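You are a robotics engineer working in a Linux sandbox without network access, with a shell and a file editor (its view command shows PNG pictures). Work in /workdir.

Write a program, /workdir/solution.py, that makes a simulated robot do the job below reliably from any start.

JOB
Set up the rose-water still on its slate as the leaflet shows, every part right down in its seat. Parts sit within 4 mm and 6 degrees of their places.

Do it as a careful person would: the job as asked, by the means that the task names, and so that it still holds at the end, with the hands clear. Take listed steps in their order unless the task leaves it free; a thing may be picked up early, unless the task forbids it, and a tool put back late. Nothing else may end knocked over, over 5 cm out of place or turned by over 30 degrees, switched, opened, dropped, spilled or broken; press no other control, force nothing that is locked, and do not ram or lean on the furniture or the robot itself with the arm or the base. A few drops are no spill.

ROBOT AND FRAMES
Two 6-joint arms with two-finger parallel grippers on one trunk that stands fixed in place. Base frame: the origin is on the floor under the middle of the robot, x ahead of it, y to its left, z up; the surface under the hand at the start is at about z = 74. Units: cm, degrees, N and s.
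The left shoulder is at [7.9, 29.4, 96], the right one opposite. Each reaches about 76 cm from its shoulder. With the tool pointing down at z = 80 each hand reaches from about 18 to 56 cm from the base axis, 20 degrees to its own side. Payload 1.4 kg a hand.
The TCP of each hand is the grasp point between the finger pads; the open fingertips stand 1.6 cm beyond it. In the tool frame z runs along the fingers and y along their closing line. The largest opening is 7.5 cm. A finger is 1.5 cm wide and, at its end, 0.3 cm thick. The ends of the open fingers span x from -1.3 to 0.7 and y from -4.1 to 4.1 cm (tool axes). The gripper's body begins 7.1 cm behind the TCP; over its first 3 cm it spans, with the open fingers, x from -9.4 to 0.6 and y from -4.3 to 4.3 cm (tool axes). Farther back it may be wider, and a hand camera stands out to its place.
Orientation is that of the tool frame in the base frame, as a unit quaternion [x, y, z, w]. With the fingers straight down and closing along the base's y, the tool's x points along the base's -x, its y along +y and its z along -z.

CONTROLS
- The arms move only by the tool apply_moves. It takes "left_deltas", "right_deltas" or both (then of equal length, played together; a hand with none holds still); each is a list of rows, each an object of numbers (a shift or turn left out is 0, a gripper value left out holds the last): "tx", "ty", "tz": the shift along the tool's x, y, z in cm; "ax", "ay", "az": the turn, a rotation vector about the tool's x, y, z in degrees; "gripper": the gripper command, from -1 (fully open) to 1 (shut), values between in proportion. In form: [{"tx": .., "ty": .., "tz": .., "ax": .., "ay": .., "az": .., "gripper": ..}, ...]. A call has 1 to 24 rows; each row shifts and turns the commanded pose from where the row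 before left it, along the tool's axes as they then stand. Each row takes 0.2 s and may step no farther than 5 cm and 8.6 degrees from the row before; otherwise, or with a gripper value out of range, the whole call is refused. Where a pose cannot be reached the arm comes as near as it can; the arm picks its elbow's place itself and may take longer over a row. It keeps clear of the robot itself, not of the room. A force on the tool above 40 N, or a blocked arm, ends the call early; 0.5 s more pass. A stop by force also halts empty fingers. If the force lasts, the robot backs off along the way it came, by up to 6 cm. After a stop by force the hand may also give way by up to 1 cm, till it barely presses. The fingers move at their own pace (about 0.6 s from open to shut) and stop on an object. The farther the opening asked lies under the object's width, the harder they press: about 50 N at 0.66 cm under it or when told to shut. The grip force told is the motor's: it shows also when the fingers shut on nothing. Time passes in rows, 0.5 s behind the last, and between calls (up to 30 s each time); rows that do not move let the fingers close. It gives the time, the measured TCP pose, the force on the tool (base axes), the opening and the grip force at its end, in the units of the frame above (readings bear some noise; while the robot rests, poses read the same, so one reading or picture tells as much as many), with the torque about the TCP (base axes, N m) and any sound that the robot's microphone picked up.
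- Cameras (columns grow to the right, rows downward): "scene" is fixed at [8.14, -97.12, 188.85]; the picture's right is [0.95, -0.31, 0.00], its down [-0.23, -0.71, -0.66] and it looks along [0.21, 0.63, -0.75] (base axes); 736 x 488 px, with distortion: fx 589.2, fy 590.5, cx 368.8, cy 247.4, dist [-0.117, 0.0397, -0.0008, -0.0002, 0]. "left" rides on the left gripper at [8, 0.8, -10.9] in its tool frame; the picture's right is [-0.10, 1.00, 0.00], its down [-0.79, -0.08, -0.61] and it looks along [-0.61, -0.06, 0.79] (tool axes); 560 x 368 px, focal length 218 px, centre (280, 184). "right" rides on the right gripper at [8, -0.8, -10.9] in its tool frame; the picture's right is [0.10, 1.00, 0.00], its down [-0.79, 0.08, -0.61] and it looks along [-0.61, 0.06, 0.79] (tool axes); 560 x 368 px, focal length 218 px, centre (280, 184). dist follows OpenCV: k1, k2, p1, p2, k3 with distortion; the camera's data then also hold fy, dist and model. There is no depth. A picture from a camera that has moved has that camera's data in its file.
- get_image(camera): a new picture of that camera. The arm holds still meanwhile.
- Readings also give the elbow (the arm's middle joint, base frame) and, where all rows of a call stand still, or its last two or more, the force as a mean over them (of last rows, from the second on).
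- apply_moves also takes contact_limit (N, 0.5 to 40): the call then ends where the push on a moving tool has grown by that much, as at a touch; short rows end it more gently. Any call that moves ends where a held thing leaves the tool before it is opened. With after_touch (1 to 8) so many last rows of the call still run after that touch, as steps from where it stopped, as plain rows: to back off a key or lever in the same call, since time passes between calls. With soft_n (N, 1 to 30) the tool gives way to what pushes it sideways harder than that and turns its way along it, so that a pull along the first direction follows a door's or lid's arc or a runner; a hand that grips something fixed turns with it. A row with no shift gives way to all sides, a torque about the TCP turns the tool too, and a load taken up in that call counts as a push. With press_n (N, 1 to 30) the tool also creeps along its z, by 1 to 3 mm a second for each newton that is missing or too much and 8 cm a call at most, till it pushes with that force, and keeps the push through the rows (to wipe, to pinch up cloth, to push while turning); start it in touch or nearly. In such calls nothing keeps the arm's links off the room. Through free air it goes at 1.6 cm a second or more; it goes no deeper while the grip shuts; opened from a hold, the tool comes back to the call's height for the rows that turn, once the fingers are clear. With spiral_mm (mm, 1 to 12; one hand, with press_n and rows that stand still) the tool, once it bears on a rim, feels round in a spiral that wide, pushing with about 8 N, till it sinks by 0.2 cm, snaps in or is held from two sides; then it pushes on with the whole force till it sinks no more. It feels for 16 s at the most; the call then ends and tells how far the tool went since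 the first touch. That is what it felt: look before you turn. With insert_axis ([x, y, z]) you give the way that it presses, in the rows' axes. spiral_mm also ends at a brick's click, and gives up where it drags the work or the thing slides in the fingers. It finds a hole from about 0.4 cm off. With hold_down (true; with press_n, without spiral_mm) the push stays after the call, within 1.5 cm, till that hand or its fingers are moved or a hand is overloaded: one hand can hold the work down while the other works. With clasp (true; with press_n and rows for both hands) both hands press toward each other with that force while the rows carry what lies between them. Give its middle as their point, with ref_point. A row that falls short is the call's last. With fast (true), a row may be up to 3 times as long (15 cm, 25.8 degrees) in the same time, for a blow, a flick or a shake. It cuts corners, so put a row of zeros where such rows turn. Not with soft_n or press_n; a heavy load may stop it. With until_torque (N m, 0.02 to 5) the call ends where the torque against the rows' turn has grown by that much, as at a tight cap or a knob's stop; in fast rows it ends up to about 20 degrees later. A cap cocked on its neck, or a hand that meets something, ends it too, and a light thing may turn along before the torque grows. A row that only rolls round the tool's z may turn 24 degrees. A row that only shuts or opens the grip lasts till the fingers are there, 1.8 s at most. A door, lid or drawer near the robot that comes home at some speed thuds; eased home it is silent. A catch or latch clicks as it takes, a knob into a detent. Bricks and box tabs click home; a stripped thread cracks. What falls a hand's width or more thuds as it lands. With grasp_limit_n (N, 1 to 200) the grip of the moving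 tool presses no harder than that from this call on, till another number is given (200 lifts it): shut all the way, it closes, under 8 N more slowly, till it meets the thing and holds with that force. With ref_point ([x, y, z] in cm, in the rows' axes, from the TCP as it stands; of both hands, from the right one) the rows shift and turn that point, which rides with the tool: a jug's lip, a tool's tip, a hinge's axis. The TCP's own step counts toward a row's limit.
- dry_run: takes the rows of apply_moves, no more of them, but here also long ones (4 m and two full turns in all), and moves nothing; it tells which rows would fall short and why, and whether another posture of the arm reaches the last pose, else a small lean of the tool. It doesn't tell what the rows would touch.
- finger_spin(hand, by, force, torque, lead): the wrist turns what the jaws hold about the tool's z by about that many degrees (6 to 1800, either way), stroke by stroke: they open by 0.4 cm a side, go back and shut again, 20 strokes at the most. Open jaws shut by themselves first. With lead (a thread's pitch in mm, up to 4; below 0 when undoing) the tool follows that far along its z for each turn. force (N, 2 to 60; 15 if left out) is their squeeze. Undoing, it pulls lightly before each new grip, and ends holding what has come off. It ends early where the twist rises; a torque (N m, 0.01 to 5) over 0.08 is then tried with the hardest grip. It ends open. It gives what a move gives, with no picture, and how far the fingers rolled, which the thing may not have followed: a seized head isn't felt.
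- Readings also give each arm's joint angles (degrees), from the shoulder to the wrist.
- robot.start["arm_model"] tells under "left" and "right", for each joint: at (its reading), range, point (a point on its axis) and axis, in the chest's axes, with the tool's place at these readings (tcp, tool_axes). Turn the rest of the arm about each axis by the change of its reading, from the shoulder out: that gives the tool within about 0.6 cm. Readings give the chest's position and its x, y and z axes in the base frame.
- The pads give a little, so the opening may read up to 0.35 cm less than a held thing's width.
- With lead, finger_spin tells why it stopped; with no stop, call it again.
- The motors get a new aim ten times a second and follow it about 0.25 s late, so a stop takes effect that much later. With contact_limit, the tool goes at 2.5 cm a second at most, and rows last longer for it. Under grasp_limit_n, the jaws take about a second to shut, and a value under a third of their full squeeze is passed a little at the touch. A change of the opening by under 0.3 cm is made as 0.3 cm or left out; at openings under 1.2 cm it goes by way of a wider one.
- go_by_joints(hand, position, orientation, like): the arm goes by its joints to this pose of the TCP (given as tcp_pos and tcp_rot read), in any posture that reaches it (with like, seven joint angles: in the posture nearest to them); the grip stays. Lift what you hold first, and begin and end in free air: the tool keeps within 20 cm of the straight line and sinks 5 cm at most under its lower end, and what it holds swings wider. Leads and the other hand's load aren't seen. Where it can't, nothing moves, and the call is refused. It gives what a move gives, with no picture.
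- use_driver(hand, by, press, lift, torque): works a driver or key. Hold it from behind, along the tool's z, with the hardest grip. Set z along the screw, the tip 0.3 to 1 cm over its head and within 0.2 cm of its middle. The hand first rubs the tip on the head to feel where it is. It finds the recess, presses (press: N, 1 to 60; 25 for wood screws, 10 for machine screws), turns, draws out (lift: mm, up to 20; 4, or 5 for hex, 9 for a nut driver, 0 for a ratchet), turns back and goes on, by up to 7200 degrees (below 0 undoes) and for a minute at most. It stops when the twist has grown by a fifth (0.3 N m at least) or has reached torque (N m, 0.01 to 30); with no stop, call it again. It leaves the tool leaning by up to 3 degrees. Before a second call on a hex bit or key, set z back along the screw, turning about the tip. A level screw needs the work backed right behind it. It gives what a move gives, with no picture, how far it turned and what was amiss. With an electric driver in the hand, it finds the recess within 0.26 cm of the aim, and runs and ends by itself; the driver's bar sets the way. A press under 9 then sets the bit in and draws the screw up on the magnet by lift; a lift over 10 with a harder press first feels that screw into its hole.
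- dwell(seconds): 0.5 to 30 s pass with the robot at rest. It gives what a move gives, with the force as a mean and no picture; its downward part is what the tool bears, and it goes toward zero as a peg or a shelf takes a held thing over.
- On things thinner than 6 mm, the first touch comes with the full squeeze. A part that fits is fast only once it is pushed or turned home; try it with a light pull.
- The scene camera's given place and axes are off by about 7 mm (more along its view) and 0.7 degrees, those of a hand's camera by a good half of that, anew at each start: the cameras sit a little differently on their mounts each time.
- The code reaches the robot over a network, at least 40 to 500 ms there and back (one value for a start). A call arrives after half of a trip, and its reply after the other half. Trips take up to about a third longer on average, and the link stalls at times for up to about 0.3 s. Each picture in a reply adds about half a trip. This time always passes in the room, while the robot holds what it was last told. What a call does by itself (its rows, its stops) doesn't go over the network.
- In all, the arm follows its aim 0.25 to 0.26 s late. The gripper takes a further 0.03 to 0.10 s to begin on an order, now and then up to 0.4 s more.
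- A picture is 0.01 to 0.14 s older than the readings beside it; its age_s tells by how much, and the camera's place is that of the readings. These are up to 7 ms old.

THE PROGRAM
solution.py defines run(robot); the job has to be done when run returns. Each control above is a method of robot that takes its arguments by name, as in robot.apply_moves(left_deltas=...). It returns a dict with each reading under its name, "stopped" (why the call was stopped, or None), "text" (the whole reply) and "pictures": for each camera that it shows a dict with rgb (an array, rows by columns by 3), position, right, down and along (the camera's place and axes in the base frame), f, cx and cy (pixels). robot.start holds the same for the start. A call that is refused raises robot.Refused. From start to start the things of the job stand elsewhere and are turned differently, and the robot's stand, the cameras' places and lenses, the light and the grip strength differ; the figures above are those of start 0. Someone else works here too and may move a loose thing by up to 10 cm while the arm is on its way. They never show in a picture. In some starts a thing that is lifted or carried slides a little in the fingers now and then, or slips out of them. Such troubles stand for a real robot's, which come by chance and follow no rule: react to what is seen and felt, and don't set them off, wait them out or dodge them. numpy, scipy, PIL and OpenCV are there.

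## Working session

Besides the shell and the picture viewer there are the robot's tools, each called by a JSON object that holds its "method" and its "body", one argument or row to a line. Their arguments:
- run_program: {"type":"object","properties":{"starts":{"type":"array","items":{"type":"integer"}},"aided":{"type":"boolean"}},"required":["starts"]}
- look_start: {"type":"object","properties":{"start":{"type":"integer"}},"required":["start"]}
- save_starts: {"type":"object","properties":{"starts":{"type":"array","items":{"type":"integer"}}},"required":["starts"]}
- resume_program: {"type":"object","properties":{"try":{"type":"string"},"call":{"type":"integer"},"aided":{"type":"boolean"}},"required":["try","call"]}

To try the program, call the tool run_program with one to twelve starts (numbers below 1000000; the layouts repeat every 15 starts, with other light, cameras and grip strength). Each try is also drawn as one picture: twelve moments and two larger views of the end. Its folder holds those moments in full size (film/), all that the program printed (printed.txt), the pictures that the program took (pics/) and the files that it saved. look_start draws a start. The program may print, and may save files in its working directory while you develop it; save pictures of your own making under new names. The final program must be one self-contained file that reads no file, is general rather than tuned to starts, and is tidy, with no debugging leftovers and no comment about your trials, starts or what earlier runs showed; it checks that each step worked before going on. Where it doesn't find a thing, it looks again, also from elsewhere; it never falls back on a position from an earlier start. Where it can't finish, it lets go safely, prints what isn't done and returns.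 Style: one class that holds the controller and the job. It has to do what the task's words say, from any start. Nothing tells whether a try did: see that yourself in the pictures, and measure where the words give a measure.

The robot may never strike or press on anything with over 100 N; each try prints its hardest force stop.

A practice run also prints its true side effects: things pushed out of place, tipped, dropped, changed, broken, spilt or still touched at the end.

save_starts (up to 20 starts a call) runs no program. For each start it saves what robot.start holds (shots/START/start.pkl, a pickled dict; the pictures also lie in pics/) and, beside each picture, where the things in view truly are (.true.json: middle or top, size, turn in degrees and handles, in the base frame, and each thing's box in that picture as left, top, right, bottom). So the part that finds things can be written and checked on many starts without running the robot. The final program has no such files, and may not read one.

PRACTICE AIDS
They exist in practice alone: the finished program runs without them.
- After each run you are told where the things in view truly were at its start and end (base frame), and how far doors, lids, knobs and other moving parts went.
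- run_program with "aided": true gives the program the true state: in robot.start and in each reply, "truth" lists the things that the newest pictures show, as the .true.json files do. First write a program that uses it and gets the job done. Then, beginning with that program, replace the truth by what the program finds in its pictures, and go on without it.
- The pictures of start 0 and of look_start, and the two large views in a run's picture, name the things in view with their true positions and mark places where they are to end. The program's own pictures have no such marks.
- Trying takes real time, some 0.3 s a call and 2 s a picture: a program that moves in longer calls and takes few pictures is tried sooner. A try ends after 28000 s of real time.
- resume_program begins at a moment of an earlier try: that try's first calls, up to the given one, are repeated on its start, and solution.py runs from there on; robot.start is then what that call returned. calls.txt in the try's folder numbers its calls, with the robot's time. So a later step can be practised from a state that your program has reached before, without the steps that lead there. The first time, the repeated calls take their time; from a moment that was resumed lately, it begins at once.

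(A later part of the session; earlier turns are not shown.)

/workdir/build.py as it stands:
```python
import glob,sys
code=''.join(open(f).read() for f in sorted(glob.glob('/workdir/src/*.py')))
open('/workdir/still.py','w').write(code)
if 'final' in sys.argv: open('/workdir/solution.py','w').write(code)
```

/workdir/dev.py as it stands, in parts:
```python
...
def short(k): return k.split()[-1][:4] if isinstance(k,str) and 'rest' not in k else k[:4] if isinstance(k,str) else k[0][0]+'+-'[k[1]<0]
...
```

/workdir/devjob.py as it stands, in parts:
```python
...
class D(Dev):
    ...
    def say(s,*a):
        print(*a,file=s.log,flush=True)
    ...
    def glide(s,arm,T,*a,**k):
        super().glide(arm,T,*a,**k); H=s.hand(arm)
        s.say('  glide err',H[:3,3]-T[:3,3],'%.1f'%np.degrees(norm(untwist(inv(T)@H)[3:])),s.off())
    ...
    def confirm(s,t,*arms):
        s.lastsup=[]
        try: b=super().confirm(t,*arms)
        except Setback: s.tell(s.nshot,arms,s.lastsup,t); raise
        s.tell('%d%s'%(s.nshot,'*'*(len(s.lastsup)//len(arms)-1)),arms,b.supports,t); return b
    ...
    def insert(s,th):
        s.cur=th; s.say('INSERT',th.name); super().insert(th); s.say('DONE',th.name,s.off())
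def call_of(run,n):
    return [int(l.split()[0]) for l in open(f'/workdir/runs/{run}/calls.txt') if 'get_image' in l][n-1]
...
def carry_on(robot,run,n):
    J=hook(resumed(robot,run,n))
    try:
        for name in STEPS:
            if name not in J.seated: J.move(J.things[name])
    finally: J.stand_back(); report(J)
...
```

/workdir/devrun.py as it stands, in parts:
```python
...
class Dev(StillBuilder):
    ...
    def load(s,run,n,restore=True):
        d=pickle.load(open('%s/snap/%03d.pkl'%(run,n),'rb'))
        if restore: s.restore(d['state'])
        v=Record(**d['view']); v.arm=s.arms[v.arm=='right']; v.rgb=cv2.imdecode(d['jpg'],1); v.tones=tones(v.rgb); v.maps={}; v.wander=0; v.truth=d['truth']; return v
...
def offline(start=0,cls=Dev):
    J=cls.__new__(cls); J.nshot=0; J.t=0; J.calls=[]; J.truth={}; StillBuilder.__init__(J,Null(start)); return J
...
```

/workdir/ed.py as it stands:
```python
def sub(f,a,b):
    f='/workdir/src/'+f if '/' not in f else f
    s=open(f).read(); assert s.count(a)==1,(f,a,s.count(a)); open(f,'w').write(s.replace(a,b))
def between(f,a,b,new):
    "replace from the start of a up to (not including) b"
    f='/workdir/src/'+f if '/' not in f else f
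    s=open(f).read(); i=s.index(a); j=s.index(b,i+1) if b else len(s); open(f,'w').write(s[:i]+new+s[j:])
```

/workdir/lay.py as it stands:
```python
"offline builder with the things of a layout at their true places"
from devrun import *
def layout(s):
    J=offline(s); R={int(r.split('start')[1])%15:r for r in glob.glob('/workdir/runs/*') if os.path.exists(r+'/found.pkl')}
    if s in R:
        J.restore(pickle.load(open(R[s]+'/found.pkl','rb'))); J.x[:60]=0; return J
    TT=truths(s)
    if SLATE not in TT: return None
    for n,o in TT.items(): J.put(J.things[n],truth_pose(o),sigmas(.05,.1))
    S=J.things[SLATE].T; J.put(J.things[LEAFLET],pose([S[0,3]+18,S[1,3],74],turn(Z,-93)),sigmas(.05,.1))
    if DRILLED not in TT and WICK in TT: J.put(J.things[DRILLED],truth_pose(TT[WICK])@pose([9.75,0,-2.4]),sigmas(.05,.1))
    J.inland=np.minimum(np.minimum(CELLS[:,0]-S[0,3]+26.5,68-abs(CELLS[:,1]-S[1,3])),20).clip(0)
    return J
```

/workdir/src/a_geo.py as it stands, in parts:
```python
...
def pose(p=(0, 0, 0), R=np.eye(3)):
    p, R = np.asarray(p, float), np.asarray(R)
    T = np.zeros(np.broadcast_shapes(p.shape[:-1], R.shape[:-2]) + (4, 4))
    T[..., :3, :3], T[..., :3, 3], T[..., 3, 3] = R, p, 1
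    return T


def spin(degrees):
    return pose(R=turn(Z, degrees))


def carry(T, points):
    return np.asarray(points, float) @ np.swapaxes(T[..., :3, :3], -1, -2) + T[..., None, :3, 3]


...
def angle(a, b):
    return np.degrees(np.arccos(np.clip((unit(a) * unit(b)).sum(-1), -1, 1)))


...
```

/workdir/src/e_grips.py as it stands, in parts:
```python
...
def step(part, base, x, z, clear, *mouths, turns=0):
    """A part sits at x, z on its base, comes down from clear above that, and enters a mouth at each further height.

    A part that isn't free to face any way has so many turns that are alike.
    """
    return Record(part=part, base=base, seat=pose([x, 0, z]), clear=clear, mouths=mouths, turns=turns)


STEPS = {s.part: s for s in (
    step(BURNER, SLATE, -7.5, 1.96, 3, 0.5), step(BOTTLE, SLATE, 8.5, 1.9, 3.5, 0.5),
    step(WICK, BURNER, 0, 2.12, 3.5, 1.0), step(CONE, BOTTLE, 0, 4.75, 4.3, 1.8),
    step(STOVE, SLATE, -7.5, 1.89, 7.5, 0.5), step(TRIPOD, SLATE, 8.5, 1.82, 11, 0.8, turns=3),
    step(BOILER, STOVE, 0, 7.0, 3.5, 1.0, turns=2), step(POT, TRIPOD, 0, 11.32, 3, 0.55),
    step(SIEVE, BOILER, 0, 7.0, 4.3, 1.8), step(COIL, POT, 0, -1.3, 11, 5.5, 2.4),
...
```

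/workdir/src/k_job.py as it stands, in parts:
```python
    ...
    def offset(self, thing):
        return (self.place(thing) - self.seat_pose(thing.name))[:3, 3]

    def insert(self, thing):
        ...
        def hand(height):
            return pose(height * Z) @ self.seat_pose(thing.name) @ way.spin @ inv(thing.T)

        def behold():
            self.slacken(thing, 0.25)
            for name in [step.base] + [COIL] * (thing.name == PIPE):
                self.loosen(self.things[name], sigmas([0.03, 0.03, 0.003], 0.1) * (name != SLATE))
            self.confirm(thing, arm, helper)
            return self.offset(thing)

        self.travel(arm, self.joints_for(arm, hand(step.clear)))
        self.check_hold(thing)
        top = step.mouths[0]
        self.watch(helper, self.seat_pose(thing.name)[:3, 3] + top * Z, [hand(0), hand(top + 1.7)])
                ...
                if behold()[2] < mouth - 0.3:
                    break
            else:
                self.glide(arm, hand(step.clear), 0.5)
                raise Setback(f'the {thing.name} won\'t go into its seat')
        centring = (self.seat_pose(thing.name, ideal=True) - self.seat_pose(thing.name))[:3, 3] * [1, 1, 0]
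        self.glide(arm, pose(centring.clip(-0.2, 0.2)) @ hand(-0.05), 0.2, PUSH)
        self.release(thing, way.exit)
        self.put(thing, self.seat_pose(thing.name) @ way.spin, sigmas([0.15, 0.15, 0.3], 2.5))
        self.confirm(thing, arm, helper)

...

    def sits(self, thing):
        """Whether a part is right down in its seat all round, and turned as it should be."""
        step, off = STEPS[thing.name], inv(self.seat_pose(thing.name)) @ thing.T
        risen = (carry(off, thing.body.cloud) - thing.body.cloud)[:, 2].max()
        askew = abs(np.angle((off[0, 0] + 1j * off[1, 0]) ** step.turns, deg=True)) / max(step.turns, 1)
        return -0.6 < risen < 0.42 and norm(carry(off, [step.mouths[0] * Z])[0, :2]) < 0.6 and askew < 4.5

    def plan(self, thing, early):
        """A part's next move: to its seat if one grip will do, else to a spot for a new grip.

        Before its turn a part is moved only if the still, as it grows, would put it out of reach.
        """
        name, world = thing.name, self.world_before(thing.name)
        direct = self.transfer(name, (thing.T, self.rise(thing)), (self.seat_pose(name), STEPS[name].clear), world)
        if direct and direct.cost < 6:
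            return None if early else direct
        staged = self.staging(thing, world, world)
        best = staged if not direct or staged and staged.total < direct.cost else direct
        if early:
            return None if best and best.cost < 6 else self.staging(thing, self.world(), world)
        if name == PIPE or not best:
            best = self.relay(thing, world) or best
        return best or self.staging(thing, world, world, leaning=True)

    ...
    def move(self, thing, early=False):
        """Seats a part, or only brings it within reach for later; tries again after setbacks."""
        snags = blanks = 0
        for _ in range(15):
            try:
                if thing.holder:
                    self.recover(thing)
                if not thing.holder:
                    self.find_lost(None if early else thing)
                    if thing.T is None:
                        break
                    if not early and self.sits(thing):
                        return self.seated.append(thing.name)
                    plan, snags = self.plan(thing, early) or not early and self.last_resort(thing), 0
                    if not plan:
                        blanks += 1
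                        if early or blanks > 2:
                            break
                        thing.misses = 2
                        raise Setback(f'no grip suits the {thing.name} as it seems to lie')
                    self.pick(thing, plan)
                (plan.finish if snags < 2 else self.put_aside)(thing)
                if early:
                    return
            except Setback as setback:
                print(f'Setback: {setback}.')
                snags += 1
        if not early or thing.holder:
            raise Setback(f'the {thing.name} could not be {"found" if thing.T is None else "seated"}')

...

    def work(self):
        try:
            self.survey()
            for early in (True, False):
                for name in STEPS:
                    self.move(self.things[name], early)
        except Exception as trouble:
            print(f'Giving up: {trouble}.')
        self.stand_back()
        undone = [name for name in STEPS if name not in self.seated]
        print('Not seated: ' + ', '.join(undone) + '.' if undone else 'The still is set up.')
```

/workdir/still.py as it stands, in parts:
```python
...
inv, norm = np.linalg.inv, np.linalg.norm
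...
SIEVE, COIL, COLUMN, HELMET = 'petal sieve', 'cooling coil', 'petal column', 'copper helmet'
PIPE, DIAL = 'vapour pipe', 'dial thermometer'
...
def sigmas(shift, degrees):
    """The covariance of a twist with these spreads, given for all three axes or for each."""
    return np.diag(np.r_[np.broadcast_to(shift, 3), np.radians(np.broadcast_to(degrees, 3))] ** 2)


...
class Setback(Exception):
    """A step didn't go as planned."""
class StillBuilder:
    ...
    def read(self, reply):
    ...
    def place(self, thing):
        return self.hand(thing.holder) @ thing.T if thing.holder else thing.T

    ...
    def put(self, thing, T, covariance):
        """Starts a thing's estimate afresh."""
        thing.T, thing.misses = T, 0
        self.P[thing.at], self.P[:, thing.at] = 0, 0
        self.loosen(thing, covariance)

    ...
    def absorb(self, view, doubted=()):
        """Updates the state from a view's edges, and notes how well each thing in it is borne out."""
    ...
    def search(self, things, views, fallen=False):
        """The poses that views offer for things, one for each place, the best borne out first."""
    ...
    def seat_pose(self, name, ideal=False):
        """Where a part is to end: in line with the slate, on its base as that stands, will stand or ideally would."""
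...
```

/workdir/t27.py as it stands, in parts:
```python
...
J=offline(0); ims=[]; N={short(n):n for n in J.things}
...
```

```bash
cd /workdir && cat t27.py; cat > t54.py <<'EOF'
from lay import *
run='runs/'+sys.argv[1]; names=[HELMET,COLUMN,COIL,POT,PIPE,DIAL]
for n in map(int,sys.argv[2:]):
    d=pickle.load(open('%s/snap/%03d.pkl'%(run,n),'rb')); T={o['name']:o for o in d['truth']}
    print(n,d['view']['arm'],*['%s %s f%.1f t%s|'%(short(k),T[k]['centre'],T[k]['foot_top_z'][0],T[k]['tilt']) for k in names if k in T])
EOF
python3 t54.py 033_start45 {186..200} {206..214} 218; awk '/INSERT vapour/{c++} c>=1' runs/033_start45/log.txt | head -22
```

```text
"overlay crops: run:snap:thing:span ... (overlay only, or with + also plain)"
from devrun import *
J=offline(0); ims=[]; N={short(n):n for n in J.things}
for a in sys.argv[1:]:
    run,n,name,span=a.rstrip('+').split(':'); v=J.load('runs/'+run.replace('_','_start'),int(n)); th=J.things[N[name]]; J.absorb(v,[th.name])
    c=carry(J.place(th),[th.body.centre])[0]
    ims+=[vw.label(overlay(J,v,400,only=o,crop=(c,float(span))),a) for o in ([[]] if a[-1]=='+' else [])+[None]]
vw.sheet(ims,4)
186 left helm [55.0, 7.7, 99.2] f95.8 t0| colu [55.0, 7.7, 93.7] f90.8 t0| coil [54.9, -8.5, 91.7] f85.8 t0| pot [54.8, -8.5, 90.8] f87.0 t0| pipe [38.3, 2.2, 79.7] f74.6 t0| ther [36.8, -26.8, 75.0] f72.2 t52|
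187 right helm [55.0, 7.7, 99.2] f95.8 t0| colu [55.0, 7.7, 93.7] f90.8 t0| coil [54.9, -8.5, 91.7] f85.8 t0| pot [54.8, -8.5, 90.8] f87.0 t0| pipe [38.3, 2.2, 79.7] f74.6 t0| ther [36.8, -26.8, 75.0] f72.2 t52|
188 right helm [55.0, 7.7, 99.2] f95.8 t0| colu [55.0, 7.7, 93.7] f90.8 t0| coil [54.9, -8.5, 91.7] f85.8 t0| pot [54.8, -8.5, 90.8] f87.0 t0| pipe [38.3, 2.2, 79.7] f74.6 t0| ther [36.8, -26.8, 75.0] f72.2 t52|
189 right helm [55.0, 7.7, 99.2] f95.8 t0| colu [55.0, 7.7, 93.7] f90.8 t0| coil [54.9, -8.5, 91.7] f85.8 t0| pot [54.8, -8.5, 90.8] f87.0 t0| pipe [38.3, 2.2, 79.7] f74.6 t0| ther [36.8, -26.8, 75.0] f72.2 t52|
190 right helm [55.0, 7.7, 99.2] f95.8 t0| colu [55.0, 7.7, 93.7] f90.8 t0| coil [54.9, -8.5, 91.7] f85.8 t0| pot [54.8, -8.5, 90.8] f87.0 t0| pipe [38.3, 2.2, 79.7] f74.6 t0| ther [36.8, -26.8, 75.0] f72.2 t52|
191 right helm [55.0, 7.7, 99.2] f95.8 t0| colu [55.0, 7.7, 93.7] f90.8 t0| coil [54.9, -8.5, 91.7] f85.8 t0| pot [54.8, -8.5, 90.8] f87.0 t0| pipe [38.3, 2.2, 79.7] f74.6 t0| ther [36.8, -26.8, 75.0] f72.2 t52|
192 right helm [55.0, 7.7, 99.2] f95.8 t0| colu [55.0, 7.7, 93.7] f90.8 t0| coil [54.9, -8.5, 91.7] f85.8 t0| pot [54.8, -8.5, 90.8] f87.0 t0| pipe [38.1, 2.0, 83.5] f78.3 t3| ther [36.8, -26.8, 75.0] f72.2 t52|
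193 right helm [55.0, 7.7, 99.2] f95.8 t0| colu [55.0, 7.7, 93.7] f90.8 t0| coil [54.9, -8.5, 91.7] f85.8 t0| pot [54.8, -8.5, 90.8] f87.0 t0| pipe [55.2, -0.4, 104.4] f99.0 t3| ther [36.8, -26.8, 75.0] f72.2 t52|
194 left helm [55.0, 7.7, 99.2] f95.8 t0| colu [55.0, 7.7, 93.7] f90.8 t0| coil [54.9, -8.5, 91.7] f85.8 t0| pot [54.8, -8.5, 90.8] f87.0 t0| pipe [55.2, -0.4, 104.4] f99.0 t3| ther [36.8, -26.8, 75.0] f72.2 t52|
195 right helm [55.0, 7.7, 99.2] f95.8 t0| colu [55.0, 7.7, 93.7] f90.8 t0| coil [54.9, -8.5, 91.7] f85.8 t0| pot [54.8, -8.5, 90.8] f87.0 t0| pipe [55.5, -0.2, 103.5] f98.1 t2| ther [36.8, -26.8, 75.0] f72.2 t52|
196 left helm [55.0, 7.7, 99.2] f95.8 t0| colu [55.0, 7.7, 93.7] f90.8 t0| coil [54.9, -8.5, 91.7] f85.8 t0| pot [54.8, -8.5, 90.8] f87.0 t0| pipe [55.5, -0.2, 103.5] f98.1 t2| ther [36.8, -26.8, 75.0] f72.2 t52|
197 right helm [55.0, 7.7, 99.2] f95.8 t0| colu [55.0, 7.7, 93.7] f90.8 t0| coil [54.7, -8.6, 91.7] f85.6 t3| pot [54.8, -8.5, 90.8] f87.0 t0| pipe [55.5, -0.2, 101.7] f96.4 t2| ther [36.8, -26.8, 75.0] f72.2 t52|
198 left helm [55.0, 7.7, 99.2] f95.8 t0| colu [55.0, 7.7, 93.7] f90.8 t0| coil [54.7, -8.6, 91.7] f85.6 t3| pot [54.8, -8.5, 90.8] f87.0 t0| pipe [55.5, -0.2, 101.7] f96.4 t2| ther [36.8, -26.8, 75.0] f72.2 t52|
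199 right helm [55.0, 7.7, 99.2] f95.8 t0| colu [55.0, 7.7, 93.7] f90.8 t0| coil [54.8, -8.5, 91.7] f85.8 t0| pot [54.8, -8.5, 90.8] f87.0 t0| pipe [56.1, -0.2, 101.5] f96.1 t10| ther [36.8, -26.8, 75.0] f72.2 t52|
200 left helm [55.0, 7.7, 99.2] f95.8 t0| colu [55.0, 7.7, 93.7] f90.8 t0| coil [54.8, -8.5, 91.7] f85.8 t0| pot [54.8, -8.5, 90.8] f87.0 t0| pipe [56.1, -0.2, 101.5] f96.1 t10| ther [36.8, -26.8, 75.0] f72.2 t52|
206 right helm [55.0, 7.7, 99.2] f95.8 t0| colu [55.0, 7.7, 93.7] f90.8 t0| coil [54.8, -8.5, 91.7] f85.8 t0| pot [54.8, -8.5, 90.8] f87.0 t0| pipe [56.1, -0.2, 101.5] f96.1 t10| ther [55.6, 7.4, 110.4] f108.9 t0|
207 left helm [55.0, 7.7, 99.2] f95.8 t0| colu [55.0, 7.7, 93.7] f90.8 t0| coil [54.8, -8.5, 91.7] f85.8 t0| pot [54.8, -8.5, 90.8] f87.0 t0| pipe [56.1, -0.2, 101.5] f96.1 t10| ther [55.6, 7.4, 110.4] f108.9 t0|
208 right helm [55.0, 7.7, 99.2] f95.8 t0| colu [55.0, 7.7, 93.7] f90.8 t0| coil [54.8, -8.5, 91.7] f85.8 t0| pot [54.8, -8.5, 90.8] f87.0 t0| pipe [56.1, -0.2, 101.5] f96.1 t10| ther [55.8, 7.9, 108.9] f107.4 t0|
209 left helm [55.0, 7.7, 99.2] f95.8 t0| colu [55.0, 7.7, 93.7] f90.8 t0| coil [54.8, -8.5, 91.7] f85.8 t0| pot [54.8, -8.5, 90.8] f87.0 t0| pipe [56.1, -0.2, 101.5] f96.1 t10| ther [55.8, 7.9, 108.9] f107.4 t0|
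210 right helm [55.0, 7.7, 99.2] f95.8 t0| colu [55.0, 7.7, 93.7] f90.8 t0| coil [54.8, -8.5, 91.7] f85.8 t0| pot [54.8, -8.5, 90.8] f87.0 t0| pipe [56.1, -0.2, 101.5] f96.1 t10| ther [55.7, 7.7, 107.5] f105.9 t1|
211 left helm [55.0, 7.7, 99.2] f95.8 t0| colu [55.0, 7.7, 93.7] f90.8 t0| coil [54.8, -8.5, 91.7] f85.8 t0| pot [54.8, -8.5, 90.8] f87.0 t0| pipe [56.1, -0.2, 101.5] f96.1 t10| ther [55.7, 7.7, 107.5] f105.9 t1|
212 right helm [55.0, 7.5, 99.2] f95.8 t1| colu [55.0, 7.6, 93.7] f90.8 t0| coil [54.8, -8.5, 91.7] f85.8 t0| pot [54.8, -8.5, 90.8] f87.0 t0| pipe [56.6, -0.1, 100.3] f93.7 t11| ther [55.6, 6.8, 106.6] f104.7 t11|
213 left helm [55.0, 7.5, 99.2] f95.8 t1| colu [55.0, 7.6, 93.7] f90.8 t0| coil [54.8, -8.5, 91.7] f85.8 t0| pot [54.8, -8.5, 90.8] f87.0 t0| pipe [56.6, -0.1, 100.3] f93.7 t11| ther [55.6, 6.8, 106.6] f104.7 t11|
214 left helm [55.0, 7.5, 99.2] f95.8 t1| colu [55.0, 7.6, 93.7] f90.8 t0| coil [54.8, -8.5, 91.7] f85.8 t0| pot [54.8, -8.5, 90.8] f87.0 t0| pipe [56.6, -0.1, 100.3] f93.7 t11| ther [55.6, 6.8, 106.6] f104.7 t11|
218 left helm [55.0, 7.6, 99.2] f95.8 t0| colu [55.0, 7.6, 93.7] f90.8 t0| coil [54.8, -8.5, 91.7] f85.8 t0| pot [54.8, -8.5, 90.8] f87.0 t0| pipe [56.6, 0.0, 100.3] f93.7 t11| ther [55.8, 7.7, 110.8] f109.3 t0|
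INSERT vapour pipe
 look 193 r 0.74/85 off [-0.28 -0.33  3.04] tilt 2.2 true c[55.2, -0.4, 104.4] foot 99.0 tilt 3
 look 194 l 0.74/50 off [-0.32 -0.27  3.07] tilt 2.4 true c[55.2, -0.4, 104.4] foot 99.0 tilt 3
  glide err [-0.01 -0.01 -0.47] 0.8 off [-0.07 -0.08  2.43] tilt 1.0
  glide err [-0.    0.04  0.14] 0.5 off [0.02 0.09 2.14] tilt 1.6
 look 196 rl 0.74/87 0.74/46 off [ 0.18 -0.03  2.1 ] tilt 1.4 true c[55.5, -0.2, 103.5] foot 98.1 tilt 2
  glide err [0.   0.02 0.13] 0.4 off [-0.    0.07  1.63] tilt 1.6
  glide err [0.   0.23 0.23] 0.6 off [0.07 0.25 1.18] tilt 1.4
  rub off [-0.11  0.07  0.31] tilt 1.5
 look 198 rl 0.74/87 0.72/38 off [ 0.04 -0.01  0.27] tilt 1.5 true c[55.5, -0.2, 101.7] foot 96.4 tilt 2
  glide err [0.14 0.16 0.34] 1.0 off [0.02 0.04 0.29] tilt 1.9
  glide err [0.3  0.13 0.63] 1.6 off [0.02 0.04 0.29] tilt 1.9
 look 200 rl 0.76/91 0.77/53 off [ 0.2  -0.12  0.1 ] tilt 6.6 true c[56.1, -0.2, 101.5] foot 96.1 tilt 10
DONE vapour pipe off [ 0.2  -0.12  0.1 ] tilt 6.6
PICK dial thermometer right cost 1.4 pitch 18 insert t=915
 look 201 r 0.59/37  true c[36.8, -26.8, 75.0] foot 72.2 tilt 52
  glide err [ 0.03  0.04 -0.04] 0.3 
 look 202** r 0.52/54  true c[36.8, -26.8, 75.0] foot 72.2 tilt 52
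  glide err [ 0.36 -0.02  0.08] 0.7 
 look 203 r 0.58/59  true c[36.8, -26.8, 75.0] foot 72.2 tilt 52
  glide err [-0.05  0.04  0.02] 0.2 
 look 204 r 0.58/59  true c[36.8, -26.8, 75.0] foot 72.2 tilt 52
```

```bash
cd /workdir && cat > t55.py <<'EOF'
"estimates of things in the slate's frame at snaps: run names snaps"
from lay import *
run='runs/'+sys.argv[1]; J=offline(0); N={short(n):n for n in J.things}
for n in map(int,sys.argv[3:]):
    v=J.load(run,n); J.absorb(v); S=J.things[SLATE].T; out=[]
    for k in sys.argv[2].split(','):
        th=J.things[N[k]]; T=inv(S)@J.place(th); top=carry(T,[th.body.high*Z])[0]; s=v.support.get(th.name); C=np.sqrt(np.diag(J.P[th.at,th.at]))
        out.append('%s foot%s top%s yaw %.0f sd%s %s'%(k,T[:3,3].round(2),top.round(2),np.degrees(np.arctan2(T[1,0],T[0,0])),np.degrees(C[3:]).round(1),'%.2f/%d'%(s.share,s.length) if s else ''))
    print(n,v.arm.name[0],*out)
EOF
python3 t55.py 033_start45 coil {150..162} 174 175 187 {193..200}; python3 t27.py 033_45:195:coil:16+ 033_45:196:coil:16+ 033_45:197:coil:16+ 033_45:198:coil:16+; awk '/INSERT cooling/{c++} c>=1' runs/033_start45/log.txt | grep -v glide| head -12
```

```text
150 r coil foot[ 8.59 -0.29 22.72] top[ 8.61 -0.2  34.52] yaw 19 sd[0.5 0.5 1.3] 0.63/298
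151 l coil foot[ 8.61 -0.38 22.81] top[ 8.64 -0.31 34.61] yaw 19 sd[0.4 0.4 1.2] 0.64/68
152 r coil foot[ 8.23  0.07 17.87] top[ 8.24 -0.   29.67] yaw 21 sd[0.4 0.4 1. ] 0.62/300
153 l coil foot[ 8.3   0.04 17.89] top[ 8.29 -0.01 29.69] yaw 20 sd[0.7 0.5 1.3] 0.65/75
154 r coil foot[ 8.39 -0.18 16.1 ] top[ 8.47 -0.19 27.9 ] yaw 20 sd[0.5 0.4 0.9] 0.60/268
155 l coil foot[ 8.56 -0.31 16.16] top[ 8.4  -0.07 27.95] yaw 20 sd[0.8 0.5 1.1] 0.70/65
156 r coil foot[ 8.25  0.07 14.89] top[ 8.31 -0.02 26.69] yaw 20 sd[0.5 0.4 0.9] 0.62/226
157 l coil foot[ 8.34 -0.05 14.93] top[ 8.3   0.01 26.73] yaw 20 sd[0.8 0.5 1. ] 0.67/54
158 r coil foot[ 8.19 -0.06 13.59] top[ 8.25 -0.04 25.39] yaw 20 sd[0.5 0.4 0.9] 0.62/173
159 l coil foot[ 8.18 -0.12 13.59] top[ 8.17 -0.04 25.39] yaw 20 sd[0.8 0.5 1. ] 0.67/45
160 r coil foot[ 8.35 -0.14 11.79] top[ 8.24  0.4  23.58] yaw 22 sd[1.  0.6 2.2] 0.59/98
161 l coil foot[ 8.31 -0.08 11.71] top[ 8.44  0.05 23.51] yaw 20 sd[0.9 1.5 2.5] 0.67/35
162 l coil foot[ 8.31 -0.1  11.69] top[ 7.91  0.91 23.44] yaw 22 sd[0.7 0.6 2.2] 
174 r coil foot[ 8.4  -0.11 11.65] top[ 7.85  0.95 23.39] yaw 25 sd[0.3 0.3 1.1] 0.54/92
175 l coil foot[ 8.4  -0.09 11.64] top[ 7.85  0.95 23.38] yaw 25 sd[0.3 0.3 1.1] 0.21/16
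187 r coil foot[ 8.4  -0.07 11.62] top[ 7.84  0.96 23.37] yaw 25 sd[0.3 0.2 1. ] 0.52/45
193 r coil foot[ 8.41 -0.05 11.62] top[ 7.86  0.98 23.36] yaw 25 sd[0.3 0.2 1. ] 
194 l coil foot[ 8.41 -0.05 11.62] top[ 7.86  0.98 23.36] yaw 25 sd[0.3 0.2 1. ] 0.58/29
195 r coil foot[ 8.41 -0.05 11.62] top[ 7.86  0.98 23.36] yaw 25 sd[0.3 0.2 1. ] 
196 l coil foot[ 8.41 -0.05 11.62] top[ 7.86  0.98 23.36] yaw 25 sd[0.3 0.2 1. ] 0.58/29
197 r coil foot[ 8.42 -0.04 11.62] top[ 7.87  1.   23.36] yaw 25 sd[0.3 0.3 1. ] 0.45/20
198 l coil foot[ 8.42 -0.06 11.62] top[ 7.87  0.97 23.36] yaw 25 sd[0.3 0.3 1. ] 0.54/29
199 r coil foot[ 8.42 -0.03 11.62] top[ 7.89  1.   23.36] yaw 25 sd[0.3 0.3 1. ] 0.33/13
200 l coil foot[ 8.42 -0.04 11.62] top[ 7.89  1.   23.36] yaw 25 sd[0.3 0.3 1. ] 0.60/28
INSERT cooling coil
 look 150 r 0.63/298 off [-0.2  -0.27 10.94] tilt 0.7 true c[54.4, -8.7, 102.6] foot 96.7 tilt 1
 look 151 l 0.64/68 off [-0.3  -0.29 11.03] tilt 0.6 true c[54.5, -8.7, 102.7] foot 96.7 tilt 0
 look 153 rl 0.62/300 0.66/74 off [0.12 0.1  6.1 ] tilt 0.2 true c[54.8, -8.3, 97.8] foot 91.9 tilt 0
 look 155 rl 0.60/268 0.69/64 off [-0.13 -0.06  4.32] tilt 0.5 true c[54.6, -8.5, 96.1] foot 90.1 tilt 1
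 look 157 rl 0.62/226 0.67/54 off [0.12 0.07 3.12] tilt 0.3 true c[54.8, -8.5, 94.9] foot 88.9 tilt 1
 look 159 rl 0.62/172 0.67/45 off [0.03 0.16 1.79] tilt 0.6 true c[54.8, -8.4, 93.6] foot 87.6 tilt 1
 look 161 rl 0.64/94 0.58/34 off [-0.03  0.06 -0.11] tilt 5.4 true c[54.9, -8.5, 91.7] foot 85.8 tilt 0
DONE cooling coil off [-0.03  0.06 -0.11] tilt 5.4
PICK petal column left cost 1.3 pitch 44 insert t=761
 look 162 l 0.72/117  true c[63.4, 49.8, 76.9] foot 74.0 tilt 0
 look 163 l 0.71/155  true c[63.4, 49.8, 76.9] foot 74.0 tilt 0
```

```bash
cd /workdir && cat > t56.py <<'EOF'
import glob,re,collections,numpy as np
S=collections.defaultdict(list)
for f in sorted(glob.glob('runs/0[23]*/log.txt')):
    L=open(f).read().split('\n')
    for i,l in enumerate(L):
        if l.startswith('DONE') and 'tilt' in l:
            m=re.search(r'off \[(.*?)\] tilt (\S+) true c(\[.*?\]) foot (\S+) tilt (\d+)',L[i-1])
            if not m: continue
            name=l[5:l.index(' off')]; S[name].append((float(m[2]),int(m[5])))
            if float(m[2])>2.9 or int(m[5])>2: print(f[5:16],name,L[i-1][:130])
for n,v in S.items(): v=np.array(v); print(n,len(v),np.percentile(v[:,0],[50,90,100]),np.percentile(v[:,1],[50,90,100]))
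EOF
python3 t56.py
```

```text
020_start19 copper helmet  look 210 r 0.66/38 off [-0.05  0.04 -0.  ] tilt 3.8 true c[60.0, -2.5, 99.2] foot 95.8 tilt 0
033_start45 cooling coil  look 161 rl 0.64/94 0.58/34 off [-0.03  0.06 -0.11] tilt 5.4 true c[54.9, -8.5, 91.7] foot 85.8 tilt 0
033_start45 vapour pipe  look 200 rl 0.76/91 0.77/53 off [ 0.2  -0.12  0.1 ] tilt 6.6 true c[56.1, -0.2, 101.5] foot 96.1 tilt 10
033_start45 dial thermometer  look 213* rl 0.57/34 0.61/17 off [-0.19 -0.6   0.03] tilt 9.9 true c[55.6, 6.8, 106.6] foot 104.7 tilt 11 pipe:0.26/100 pipe:0.21
spirit burner 33 [1.1 1.4 1.6] [0. 0. 0.]
receiving bottle 34 [0.4  0.67 1.2 ] [0. 0. 0.]
wick holder 30 [0.3 0.5 0.9] [0. 0. 0.]
steel drip cone 28 [0.5  0.83 1.  ] [0. 0. 0.]
black stove ring 24 [0.25 0.5  1.1 ] [0. 0. 0.]
black tripod 24 [0.2 0.3 0.4] [0. 0. 0.]
copper boiler 24 [1.15 1.77 2.5 ] [0. 0. 0.]
cooler pot 23 [1.7 1.9 2. ] [0. 0. 0.]
petal sieve 23 [0.7  1.08 1.3 ] [0. 0. 0.]
cooling coil 22 [1.2  2.58 5.4 ] [0. 0. 0.]
petal column 22 [1.2  2.17 2.4 ] [0. 0. 0.]
copper helmet 21 [0.7 0.9 3.8] [0. 0. 0.]
vapour pipe 20 [0.3  0.76 6.6 ] [ 0.  0. 10.]
dial thermometer 20 [0.4  1.18 9.9 ] [ 0.  0. 11.]
```

```bash
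cd /workdir && python3 t27.py 033_45:160:coil:16+ 033_45:161:coil:16+ 033_45:174:coil:16+ 033_45:196:coil:16+; ls -t v | head -3
```

```text
a.png
b.png
a2.png
```

View /workdir/v/a.png

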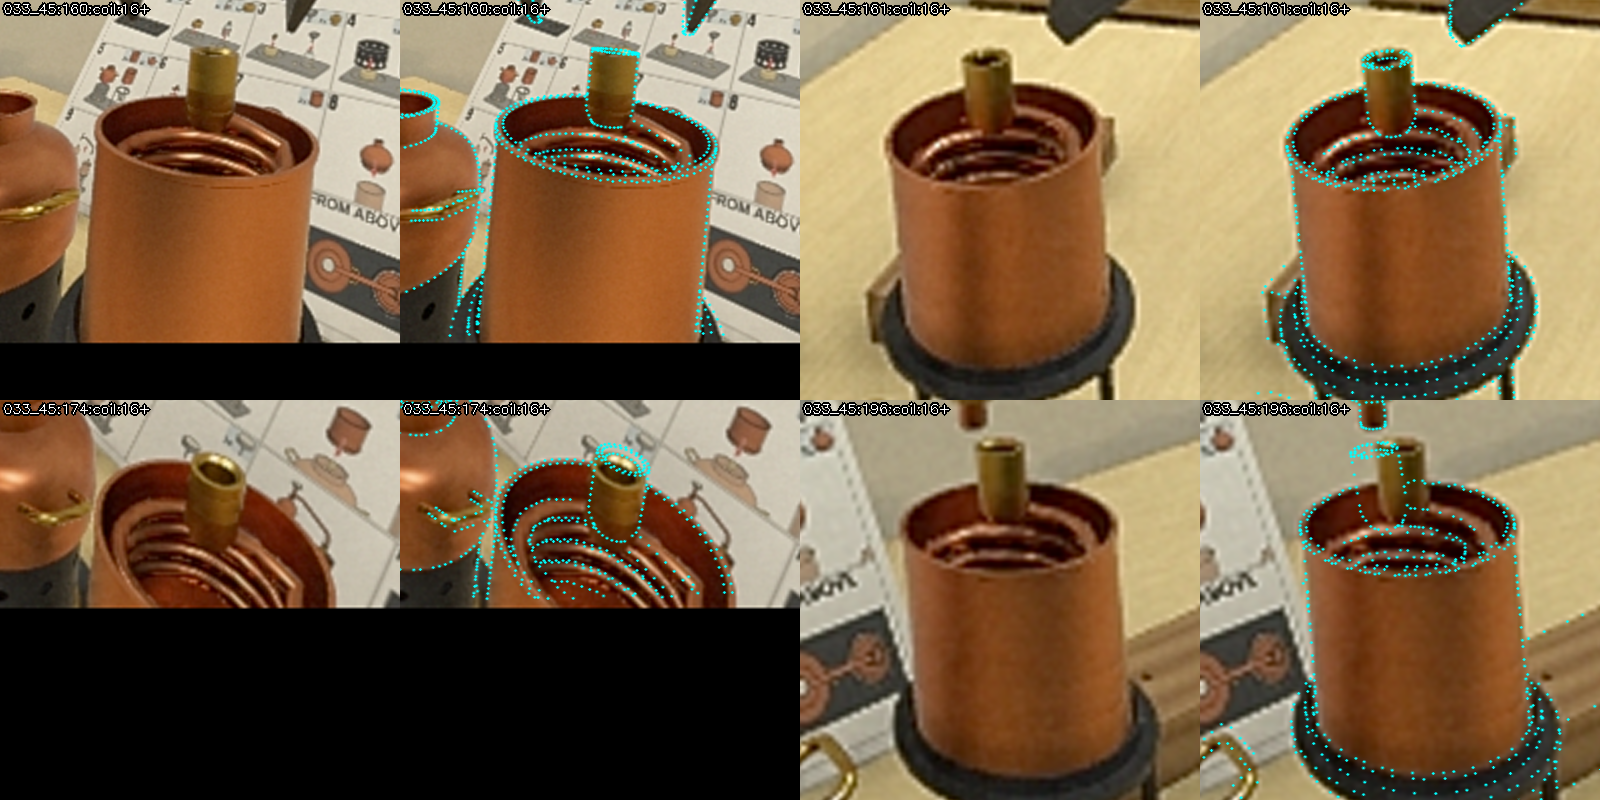

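```bash
cd /workdir && cat > t57.py <<'EOF'
from lay import *
for run in sorted(glob.glob('runs/03[23]*')+glob.glob('runs/027*')+glob.glob('runs/021*')):
    best={}; bb={}
    for f in sorted(glob.glob(run+'/snap/[0-9]*.pkl')):
        s=pickle.load(open(f,'rb'))['state']; nxt=[n for n in STEPS if n not in s['seated']][:1]
        for n in s['seated']:
            m=s['extra'][n]['misses']
            if m>best.get(n,(1,))[0]: best[n]=(m,f[-7:-4])
            if nxt and (n==STEPS[nxt[0]].base or n==COIL and nxt[0]==PIPE) and m>bb.get(n,(0,))[0]: bb[n]=(m,f[-7:-4])
    print(run[5:],{short(k):v for k,v in best.items()},'BASES',{short(k):v for k,v in bb.items()})
EOF
python3 t57.py
```

```text
021_start24 {} BASES {'helm': (1, '218')}
021_start25 {} BASES {}
021_start26 {'trip': (4, '123')} BASES {'trip': (4, '123'), 'colu': (1, '179'), 'helm': (1, '194')}
021_start27 {} BASES {}
021_start28 {} BASES {}
021_start29 {} BASES {}
027_start35 {} BASES {}
027_start38 {} BASES {}
032_start53 {} BASES {}
032_start68 {} BASES {}
032_start83 {} BASES {}
032_start98 {} BASES {}
033_start39 {} BASES {}
033_start40 {} BASES {}
033_start41 {} BASES {}
033_start42 {} BASES {'helm': (np.int64(1), '206')}
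033_start43 {} BASES {}
033_start44 {} BASES {}
033_start45 {'pipe': (np.int64(12), '219'), 'coil': (np.int64(3), '293'), 'boil': (np.int64(3), '263'), 'bott': (np.int64(3), '271'), 'ring': (np.int64(2), '263')} BASES {'pipe': (np.int64(12), '219')}
033_start46 {} BASES {'helm': (np.int64(1), '195')}
```

```bash
cd /workdir && python3 - <<'EOF'
from ed import *
sub('e_grips.py','''    return Record(part=part, base=base, seat=pose([x, 0, z]), clear=clear, mouths=mouths, turns=turns)
''','''    return Record(part=part, base=base, bearers=[base] + [COIL] * (part == PIPE), seat=pose([x, 0, z]), clear=clear,
                  mouths=mouths, turns=turns)
''')
sub('k_job.py','''            for name in [step.base] + [COIL] * (thing.name == PIPE):
''','''            for name in step.bearers:
''')
sub('k_job.py','''            self.confirm(thing, arm, helper)
            return self.offset(thing)
''','''            self.confirm(thing, arm, helper)
            for base in self.shaken(thing):
                self.glide(arm, hand(step.clear), 0.5)
                raise Setback(f'the {base.name} seems to have left its seat')
            return self.offset(thing)
''')
sub('k_job.py','sigmas([0.15, 0.15, 0.3], 2.5))','sigmas([0.15, 0.15, 0.3], [1.7, 1.7, 2.5]))')
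between('k_job.py','    def sits(self, thing):','    def plan(self','''    def sits(self, thing):
        """Whether a part is right down in its seat all round, and turned as it should be."""
        step, off = STEPS[thing.name], inv(self.seat_pose(thing.name)) @ thing.T
        risen = (carry(off, thing.body.cloud) - thing.body.cloud)[:, 2].max()
        askew = abs(np.angle((off[0, 0] + 1j * off[1, 0]) ** step.turns, deg=True)) / max(step.turns, 1)
        aside = norm(carry(off, [step.mouths[0] * Z])[0, :2])
        return -0.6 < risen < 0.42 and aside < 0.6 and max(askew, angle(off[:3, 2], Z)) < 4.5

    def tick_off(self, thing):
        """Counts a part as seated; it then stands upright on its base, which the pictures tell less exactly."""
        seat = self.seat_pose(thing.name)
        x, y = (inv(seat) @ thing.T)[:2, 0]
        self.put(thing, seat @ spin(np.degrees(np.arctan2(y, x))), sigmas([0.15, 0.15, 0.1], [0.4, 0.4, 1.5]))
        self.seated.append(thing.name)

    def shaken(self, thing):
        """The seated parts that are to bear this one, if pictures keep failing to show them in their seats."""
        bearers = [self.things[name] for name in STEPS[thing.name].bearers if name in self.seated]
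        return [base for base in bearers if base.misses > 4]

''')
sub('k_job.py','''                    if not early and self.sits(thing):
                        return self.seated.append(thing.name)
''','''                    if not early and not self.shaken(thing) and self.sits(thing):
                        return self.tick_off(thing)
                    if self.shaken(thing) and norm(self.offset(thing)) > 4:
                        return self.seated.remove(self.shaken(thing)[0].name)
''')
sub('k_job.py','(plan.finish if snags < 2 else self.put_aside)(thing)','(self.put_aside if snags > 1 or self.shaken(thing) else plan.finish)(thing)')
sub('k_job.py','''        """Seats a part, or only brings it within reach for later; tries again after setbacks."""
''','''        """Seats a part, or only brings it within reach for later; tries again after setbacks.

        If a part that is to bear it has left its seat, that part counts as not seated again and this one waits.
        """
''')
sub('k_job.py','''            for early in (True, False):
                for name in STEPS:
                    self.move(self.things[name], early)
''','''            for name in STEPS:
                self.move(self.things[name], early=True)
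            for _ in range(len(STEPS) + 6):
                for name in self.undone()[:1]:
                    self.move(self.things[name])
''')
sub('k_job.py','''        undone = [name for name in STEPS if name not in self.seated]
        print('Not seated: ' + ', '.join(undone) + '.' if undone else 'The still is set up.')
''','''        print('Not seated: ' + ', '.join(self.undone()) + '.' if self.undone() else 'The still is set up.')
''')
sub('k_job.py','''    def work(self):
''','''    def undone(self):
        return [name for name in STEPS if name not in self.seated]

    def work(self):
''')
s=open('devjob.py').read()
s=s.replace('''        for name in STEPS:
            if name not in J.seated: J.move(J.things[name])
''','''        for _ in range(20):
            for name in J.undone()[:1]: J.say('MOVE',name); J.move(J.things[name])
''')
open('devjob.py','w').write(s)
EOF
python3 build.py; sed -n '/def move/,/def stand_back/p' src/k_job.py; python3 -c "
from devjob import *
print(call_of('033_start45',213),call_of('033_start45',161),call_of('033_start45',149))"
```

```text
    def move(self, thing, early=False):
        """Seats a part, or only brings it within reach for later; tries again after setbacks.

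        If a part that is to bear it has left its seat, that part counts as not seated again and this one waits.
        """
        snags = blanks = 0
        for _ in range(15):
            try:
                if thing.holder:
                    self.recover(thing)
                if not thing.holder:
                    self.find_lost(None if early else thing)
                    if thing.T is None:
                        break
                    if not early and not self.shaken(thing) and self.sits(thing):
                        return self.tick_off(thing)
                    if self.shaken(thing) and norm(self.offset(thing)) > 4:
                        return self.seated.remove(self.shaken(thing)[0].name)
                    plan, snags = self.plan(thing, early) or not early and self.last_resort(thing), 0
                    if not plan:
                        blanks += 1
                        if early or blanks > 2:
                            break
                        thing.misses = 2
                        raise Setback(f'no grip suits the {thing.name} as it seems to lie')
                    self.pick(thing, plan)
                (self.put_aside if snags > 1 or self.shaken(thing) else plan.finish)(thing)
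                if early:
                    return
            except Setback as setback:
                print(f'Setback: {setback}.')
                snags += 1
        if not early or thing.holder:
            raise Setback(f'the {thing.name} could not be {"found" if thing.T is None else "seated"}')

    def stand_back(self):
543 413 386
```

```bash
cd /workdir && cat > solution.py <<'EOF'
import sys; sys.path.insert(0,'/workdir')
from devjob import *
def run(robot): carry_on(robot,'033_start45',213)
EOF
sed -n 541,545p runs/033_start45/calls.txt
```

```text
541 967.1 s apply_moves
542 967.2 s get_image
543 967.5 s get_image
544 981.4 s apply_moves
545 982.7 s apply_moves
```

{"method": "resume_program", "body": {
  "try": "033_start45",
  "call": 543,
  "aided": true
}}

```text
start 45: the program crashed; ended at 985 s after 3 calls; force stops 0; side effects: none; picture: runs/034_start45/film.png
truly, at the start (base frame, cm): spirit burner middle [34.0, 17.0, 75.6], turned -85.0 degrees; wick holder middle [66.5, -20.5, 77.9], turned -90.0 degrees; black stove ring middle [60.6, 25.6, 78.0], turned 0.0 degrees; copper boiler middle [46.6, 43.3, 78.4], turned -141.0 degrees; petal sieve middle [46.0, 23.6, 75.4], turned 92.0 degrees; petal column middle [63.4, 49.8, 76.9], turned 87.0 degrees; copper helmet middle [35.5, 27.7, 77.4], turned -86.0 degrees; receiving bottle middle [37.2, -37.7, 77.3], turned 175.0 degrees; steel drip cone middle [44.2, -33.0, 75.9], turned 127.0 degrees; black tripod middle [42.7, -49.6, 79.9], turned -137.0 degrees; cooler pot middle [33.3, -14.9, 77.8], turned -178.0 degrees; cooling coil middle [51.9, -24.0, 79.9], turned -92.0 degrees; vapour pipe middle [38.3, 2.2, 79.7], turned -65.0 degrees; dial thermometer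 middle [65.9, -4.0, 75.5], turned -69.0 degrees; stepped rest middle [38.3, 2.2, 77.4], turned -65.0 degrees; slate base middle [54.8, 0.0, 75.3], turned -90.0 degrees
truly, at the end (base frame, cm): black stove ring middle [54.9, 7.5, 79.8], turned -41.0 degrees; copper boiler middle [54.9, 7.6, 87.2], turned 87.0 degrees; petal column middle [55.0, 7.6, 93.7], turned 47.0 degrees; copper helmet middle [55.0, 7.5, 99.2], turned -116.0 degrees; receiving bottle middle [54.8, -8.5, 79.1], turned -145.0 degrees; steel drip cone middle [54.9, -8.5, 82.5], turned 165.0 degrees; black tripod middle [54.8, -8.5, 81.7], turned -90.0 degrees; cooler pot middle [54.8, -8.5, 90.8], turned -168.0 degrees; cooling coil middle [54.8, -8.5, 91.7], turned -77.0 degrees; vapour pipe middle [56.6, -0.1, 100.3], turned -78.0 degrees; dial thermometer middle [55.6, 6.8, 106.6], turned -22.0 degrees; stepped rest middle [38.0, 2.1, 77.4], turned -66.0 degrees
Traceback (most recent call last):
  File "solution.py", line 3, in run
    def run(robot): carry_on(robot,'033_start45',213)
                    ~~~~~~~~^^^^^^^^^^^^^^^^^^^^^^^^^
  File "/workdir/devjob.py", line 119, in carry_on
    finally: J.stand_back(); report(J)
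                             ~~~~~~^^^
  File "/workdir/devjob.py", line 78, in report
    S=J.truth[SLATE]; bad=[]; R=turn(Z,S['yaw']+90)
      ~~~~~~~^^^^^^^
KeyError: 'slate base'
```

```bash
cd /workdir && cat runs/034_start45/log.txt runs/034_start45/printed.txt | head -30
```

```text
MOVE dial thermometer
Traceback (most recent call last):
  File "solution.py", line 3, in run
    def run(robot): carry_on(robot,'033_start45',213)
                    ~~~~~~~~^^^^^^^^^^^^^^^^^^^^^^^^^
  File "/workdir/devjob.py", line 119, in carry_on
    finally: J.stand_back(); report(J)
                             ~~~~~~^^^
  File "/workdir/devjob.py", line 78, in report
    S=J.truth[SLATE]; bad=[]; R=turn(Z,S['yaw']+90)
      ~~~~~~~^^^^^^^
KeyError: 'slate base'
```

```bash
cd /workdir && python3 - <<'EOF'
s=open('devjob.py').read()
s=s.replace("    S=J.truth[SLATE]; bad=[]","    if SLATE not in J.truth: return\n    S=J.truth[SLATE]; bad=[]")
open('devjob.py','w').write(s)
EOF
sed -i 's/213/214/' solution.py; python3 -c "
from devjob import *
print(call_of('033_start45',214))"
```

```text
547
```

{"method": "resume_program", "body": {
  "try": "033_start45",
  "call": 547,
  "aided": true
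}}

```text
start 45: the program crashed; ended at 1492 s after 266 calls; force stops 0; side effects: still pipe is still touched; picture: runs/035_start45/film.png
truly, at the start (base frame, cm): spirit burner middle [34.0, 17.0, 75.6], turned -85.0 degrees; wick holder middle [66.5, -20.5, 77.9], turned -90.0 degrees; black stove ring middle [60.6, 25.6, 78.0], turned 0.0 degrees; copper boiler middle [46.6, 43.3, 78.4], turned -141.0 degrees; petal sieve middle [46.0, 23.6, 75.4], turned 92.0 degrees; petal column middle [63.4, 49.8, 76.9], turned 87.0 degrees; copper helmet middle [35.5, 27.7, 77.4], turned -86.0 degrees; receiving bottle middle [37.2, -37.7, 77.3], turned 175.0 degrees; steel drip cone middle [44.2, -33.0, 75.9], turned 127.0 degrees; black tripod middle [42.7, -49.6, 79.9], turned -137.0 degrees; cooler pot middle [33.3, -14.9, 77.8], turned -178.0 degrees; cooling coil middle [51.9, -24.0, 79.9], turned -92.0 degrees; vapour pipe middle [38.3, 2.2, 79.7], turned -65.0 degrees; dial thermometer middle [65.9, -4.0, 75.5], turned -69.0 degrees; stepped rest middle [38.3, 2.2, 77.4], turned -65.0 degrees; slate base middle [54.8, 0.0, 75.3], turned -90.0 degrees
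truly, at the end (base frame, cm): spirit burner middle [54.9, 7.5, 77.4], turned -73.0 degrees; black stove ring middle [54.9, 7.5, 79.8], turned -41.0 degrees; copper boiler middle [54.9, 7.6, 87.2], turned 87.0 degrees; petal column middle [54.9, 7.6, 93.7], turned 45.0 degrees; copper helmet middle [55.3, 7.6, 99.5], turned -107.0 degrees; receiving bottle middle [54.8, -8.5, 79.1], turned -145.0 degrees; steel drip cone middle [54.9, -8.5, 82.5], turned 165.0 degrees; black tripod middle [54.8, -8.6, 81.7], turned -90.0 degrees; cooler pot middle [54.8, -8.6, 90.8], turned -168.0 degrees; cooling coil middle [54.8, -8.6, 91.7], turned -78.0 degrees; vapour pipe middle [50.3, -5.4, 80.1], turned 26.0 degrees; dial thermometer middle [55.0, 23.5, 75.0], turned 19.0 degrees; slate base middle [54.8, 0.0, 75.3], turned -90.0 degrees; stepped rest middle [38.0, 2.1, 77.4], turned -66.0 degrees; drilled rest middle [66.4, -30.2, 75.7], turned -89.0 degrees; leaflet middle [82.2, 5.4, 87.3], turned -87.0 degrees
Setback: the vapour pipe won't go into its seat.
Setback: the vapour pipe isn't where it was.
Setback: no clear way for the left arm.
Setback: no clear way for the left arm.
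Setback: there is nowhere to lay the vapour pipe down.
Setback: there is nowhere to lay the vapour pipe down.
Setback: there is nowhere to lay the vapour pipe down.
Setback: there is nowhere to lay the vapour pipe down.
Setback: there is nowhere to lay the vapour pipe down.
Setback: there is nowhere to lay the vapour pipe down.
Setback: there is nowhere to lay the vapour pipe down.
Setback: there is nowhere to lay the vapour pipe down.
Setback: there is nowhere to lay the vapour pipe down.
Setback: there is nowhere to lay the vapour pipe down.
CHECK ['siev unseen', 'helm [ 0.5  0.1 -1.1] tilt 22', 'pipe [ -4.5  -4.9 -18.5] tilt 82', 'ther [  0.2  16.  -32.5] tilt 52'] looks 319
Traceback (most recent call last):
  File "solution.py", line 3, in run
    def run(robot): carry_on(robot,'033_start45',214)
                    ~~~~~~~~^^^^^^^^^^^^^^^^^^^^^^^^^
  File "/workdir/devjob.py", line 119, in carry_on
    for name in J.undone()[:1]: J.say('MOVE',name); J.move(J.things[name])
                                                    ~~~~~~^^^^^^^^^^^^^^^^
  File "/workdir/devjob.py", line 30, in move
    try: super().move(th,early)
         ~~~~~~~~~~~~^^^^^^^^^^
  File "/workdir/still.py", line 2188, in move
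    raise Setback(f'the {thing.name} could not be {"found" if thing.T is None else "seated"}')
still.Setback: the vapour pipe could not be seated
```

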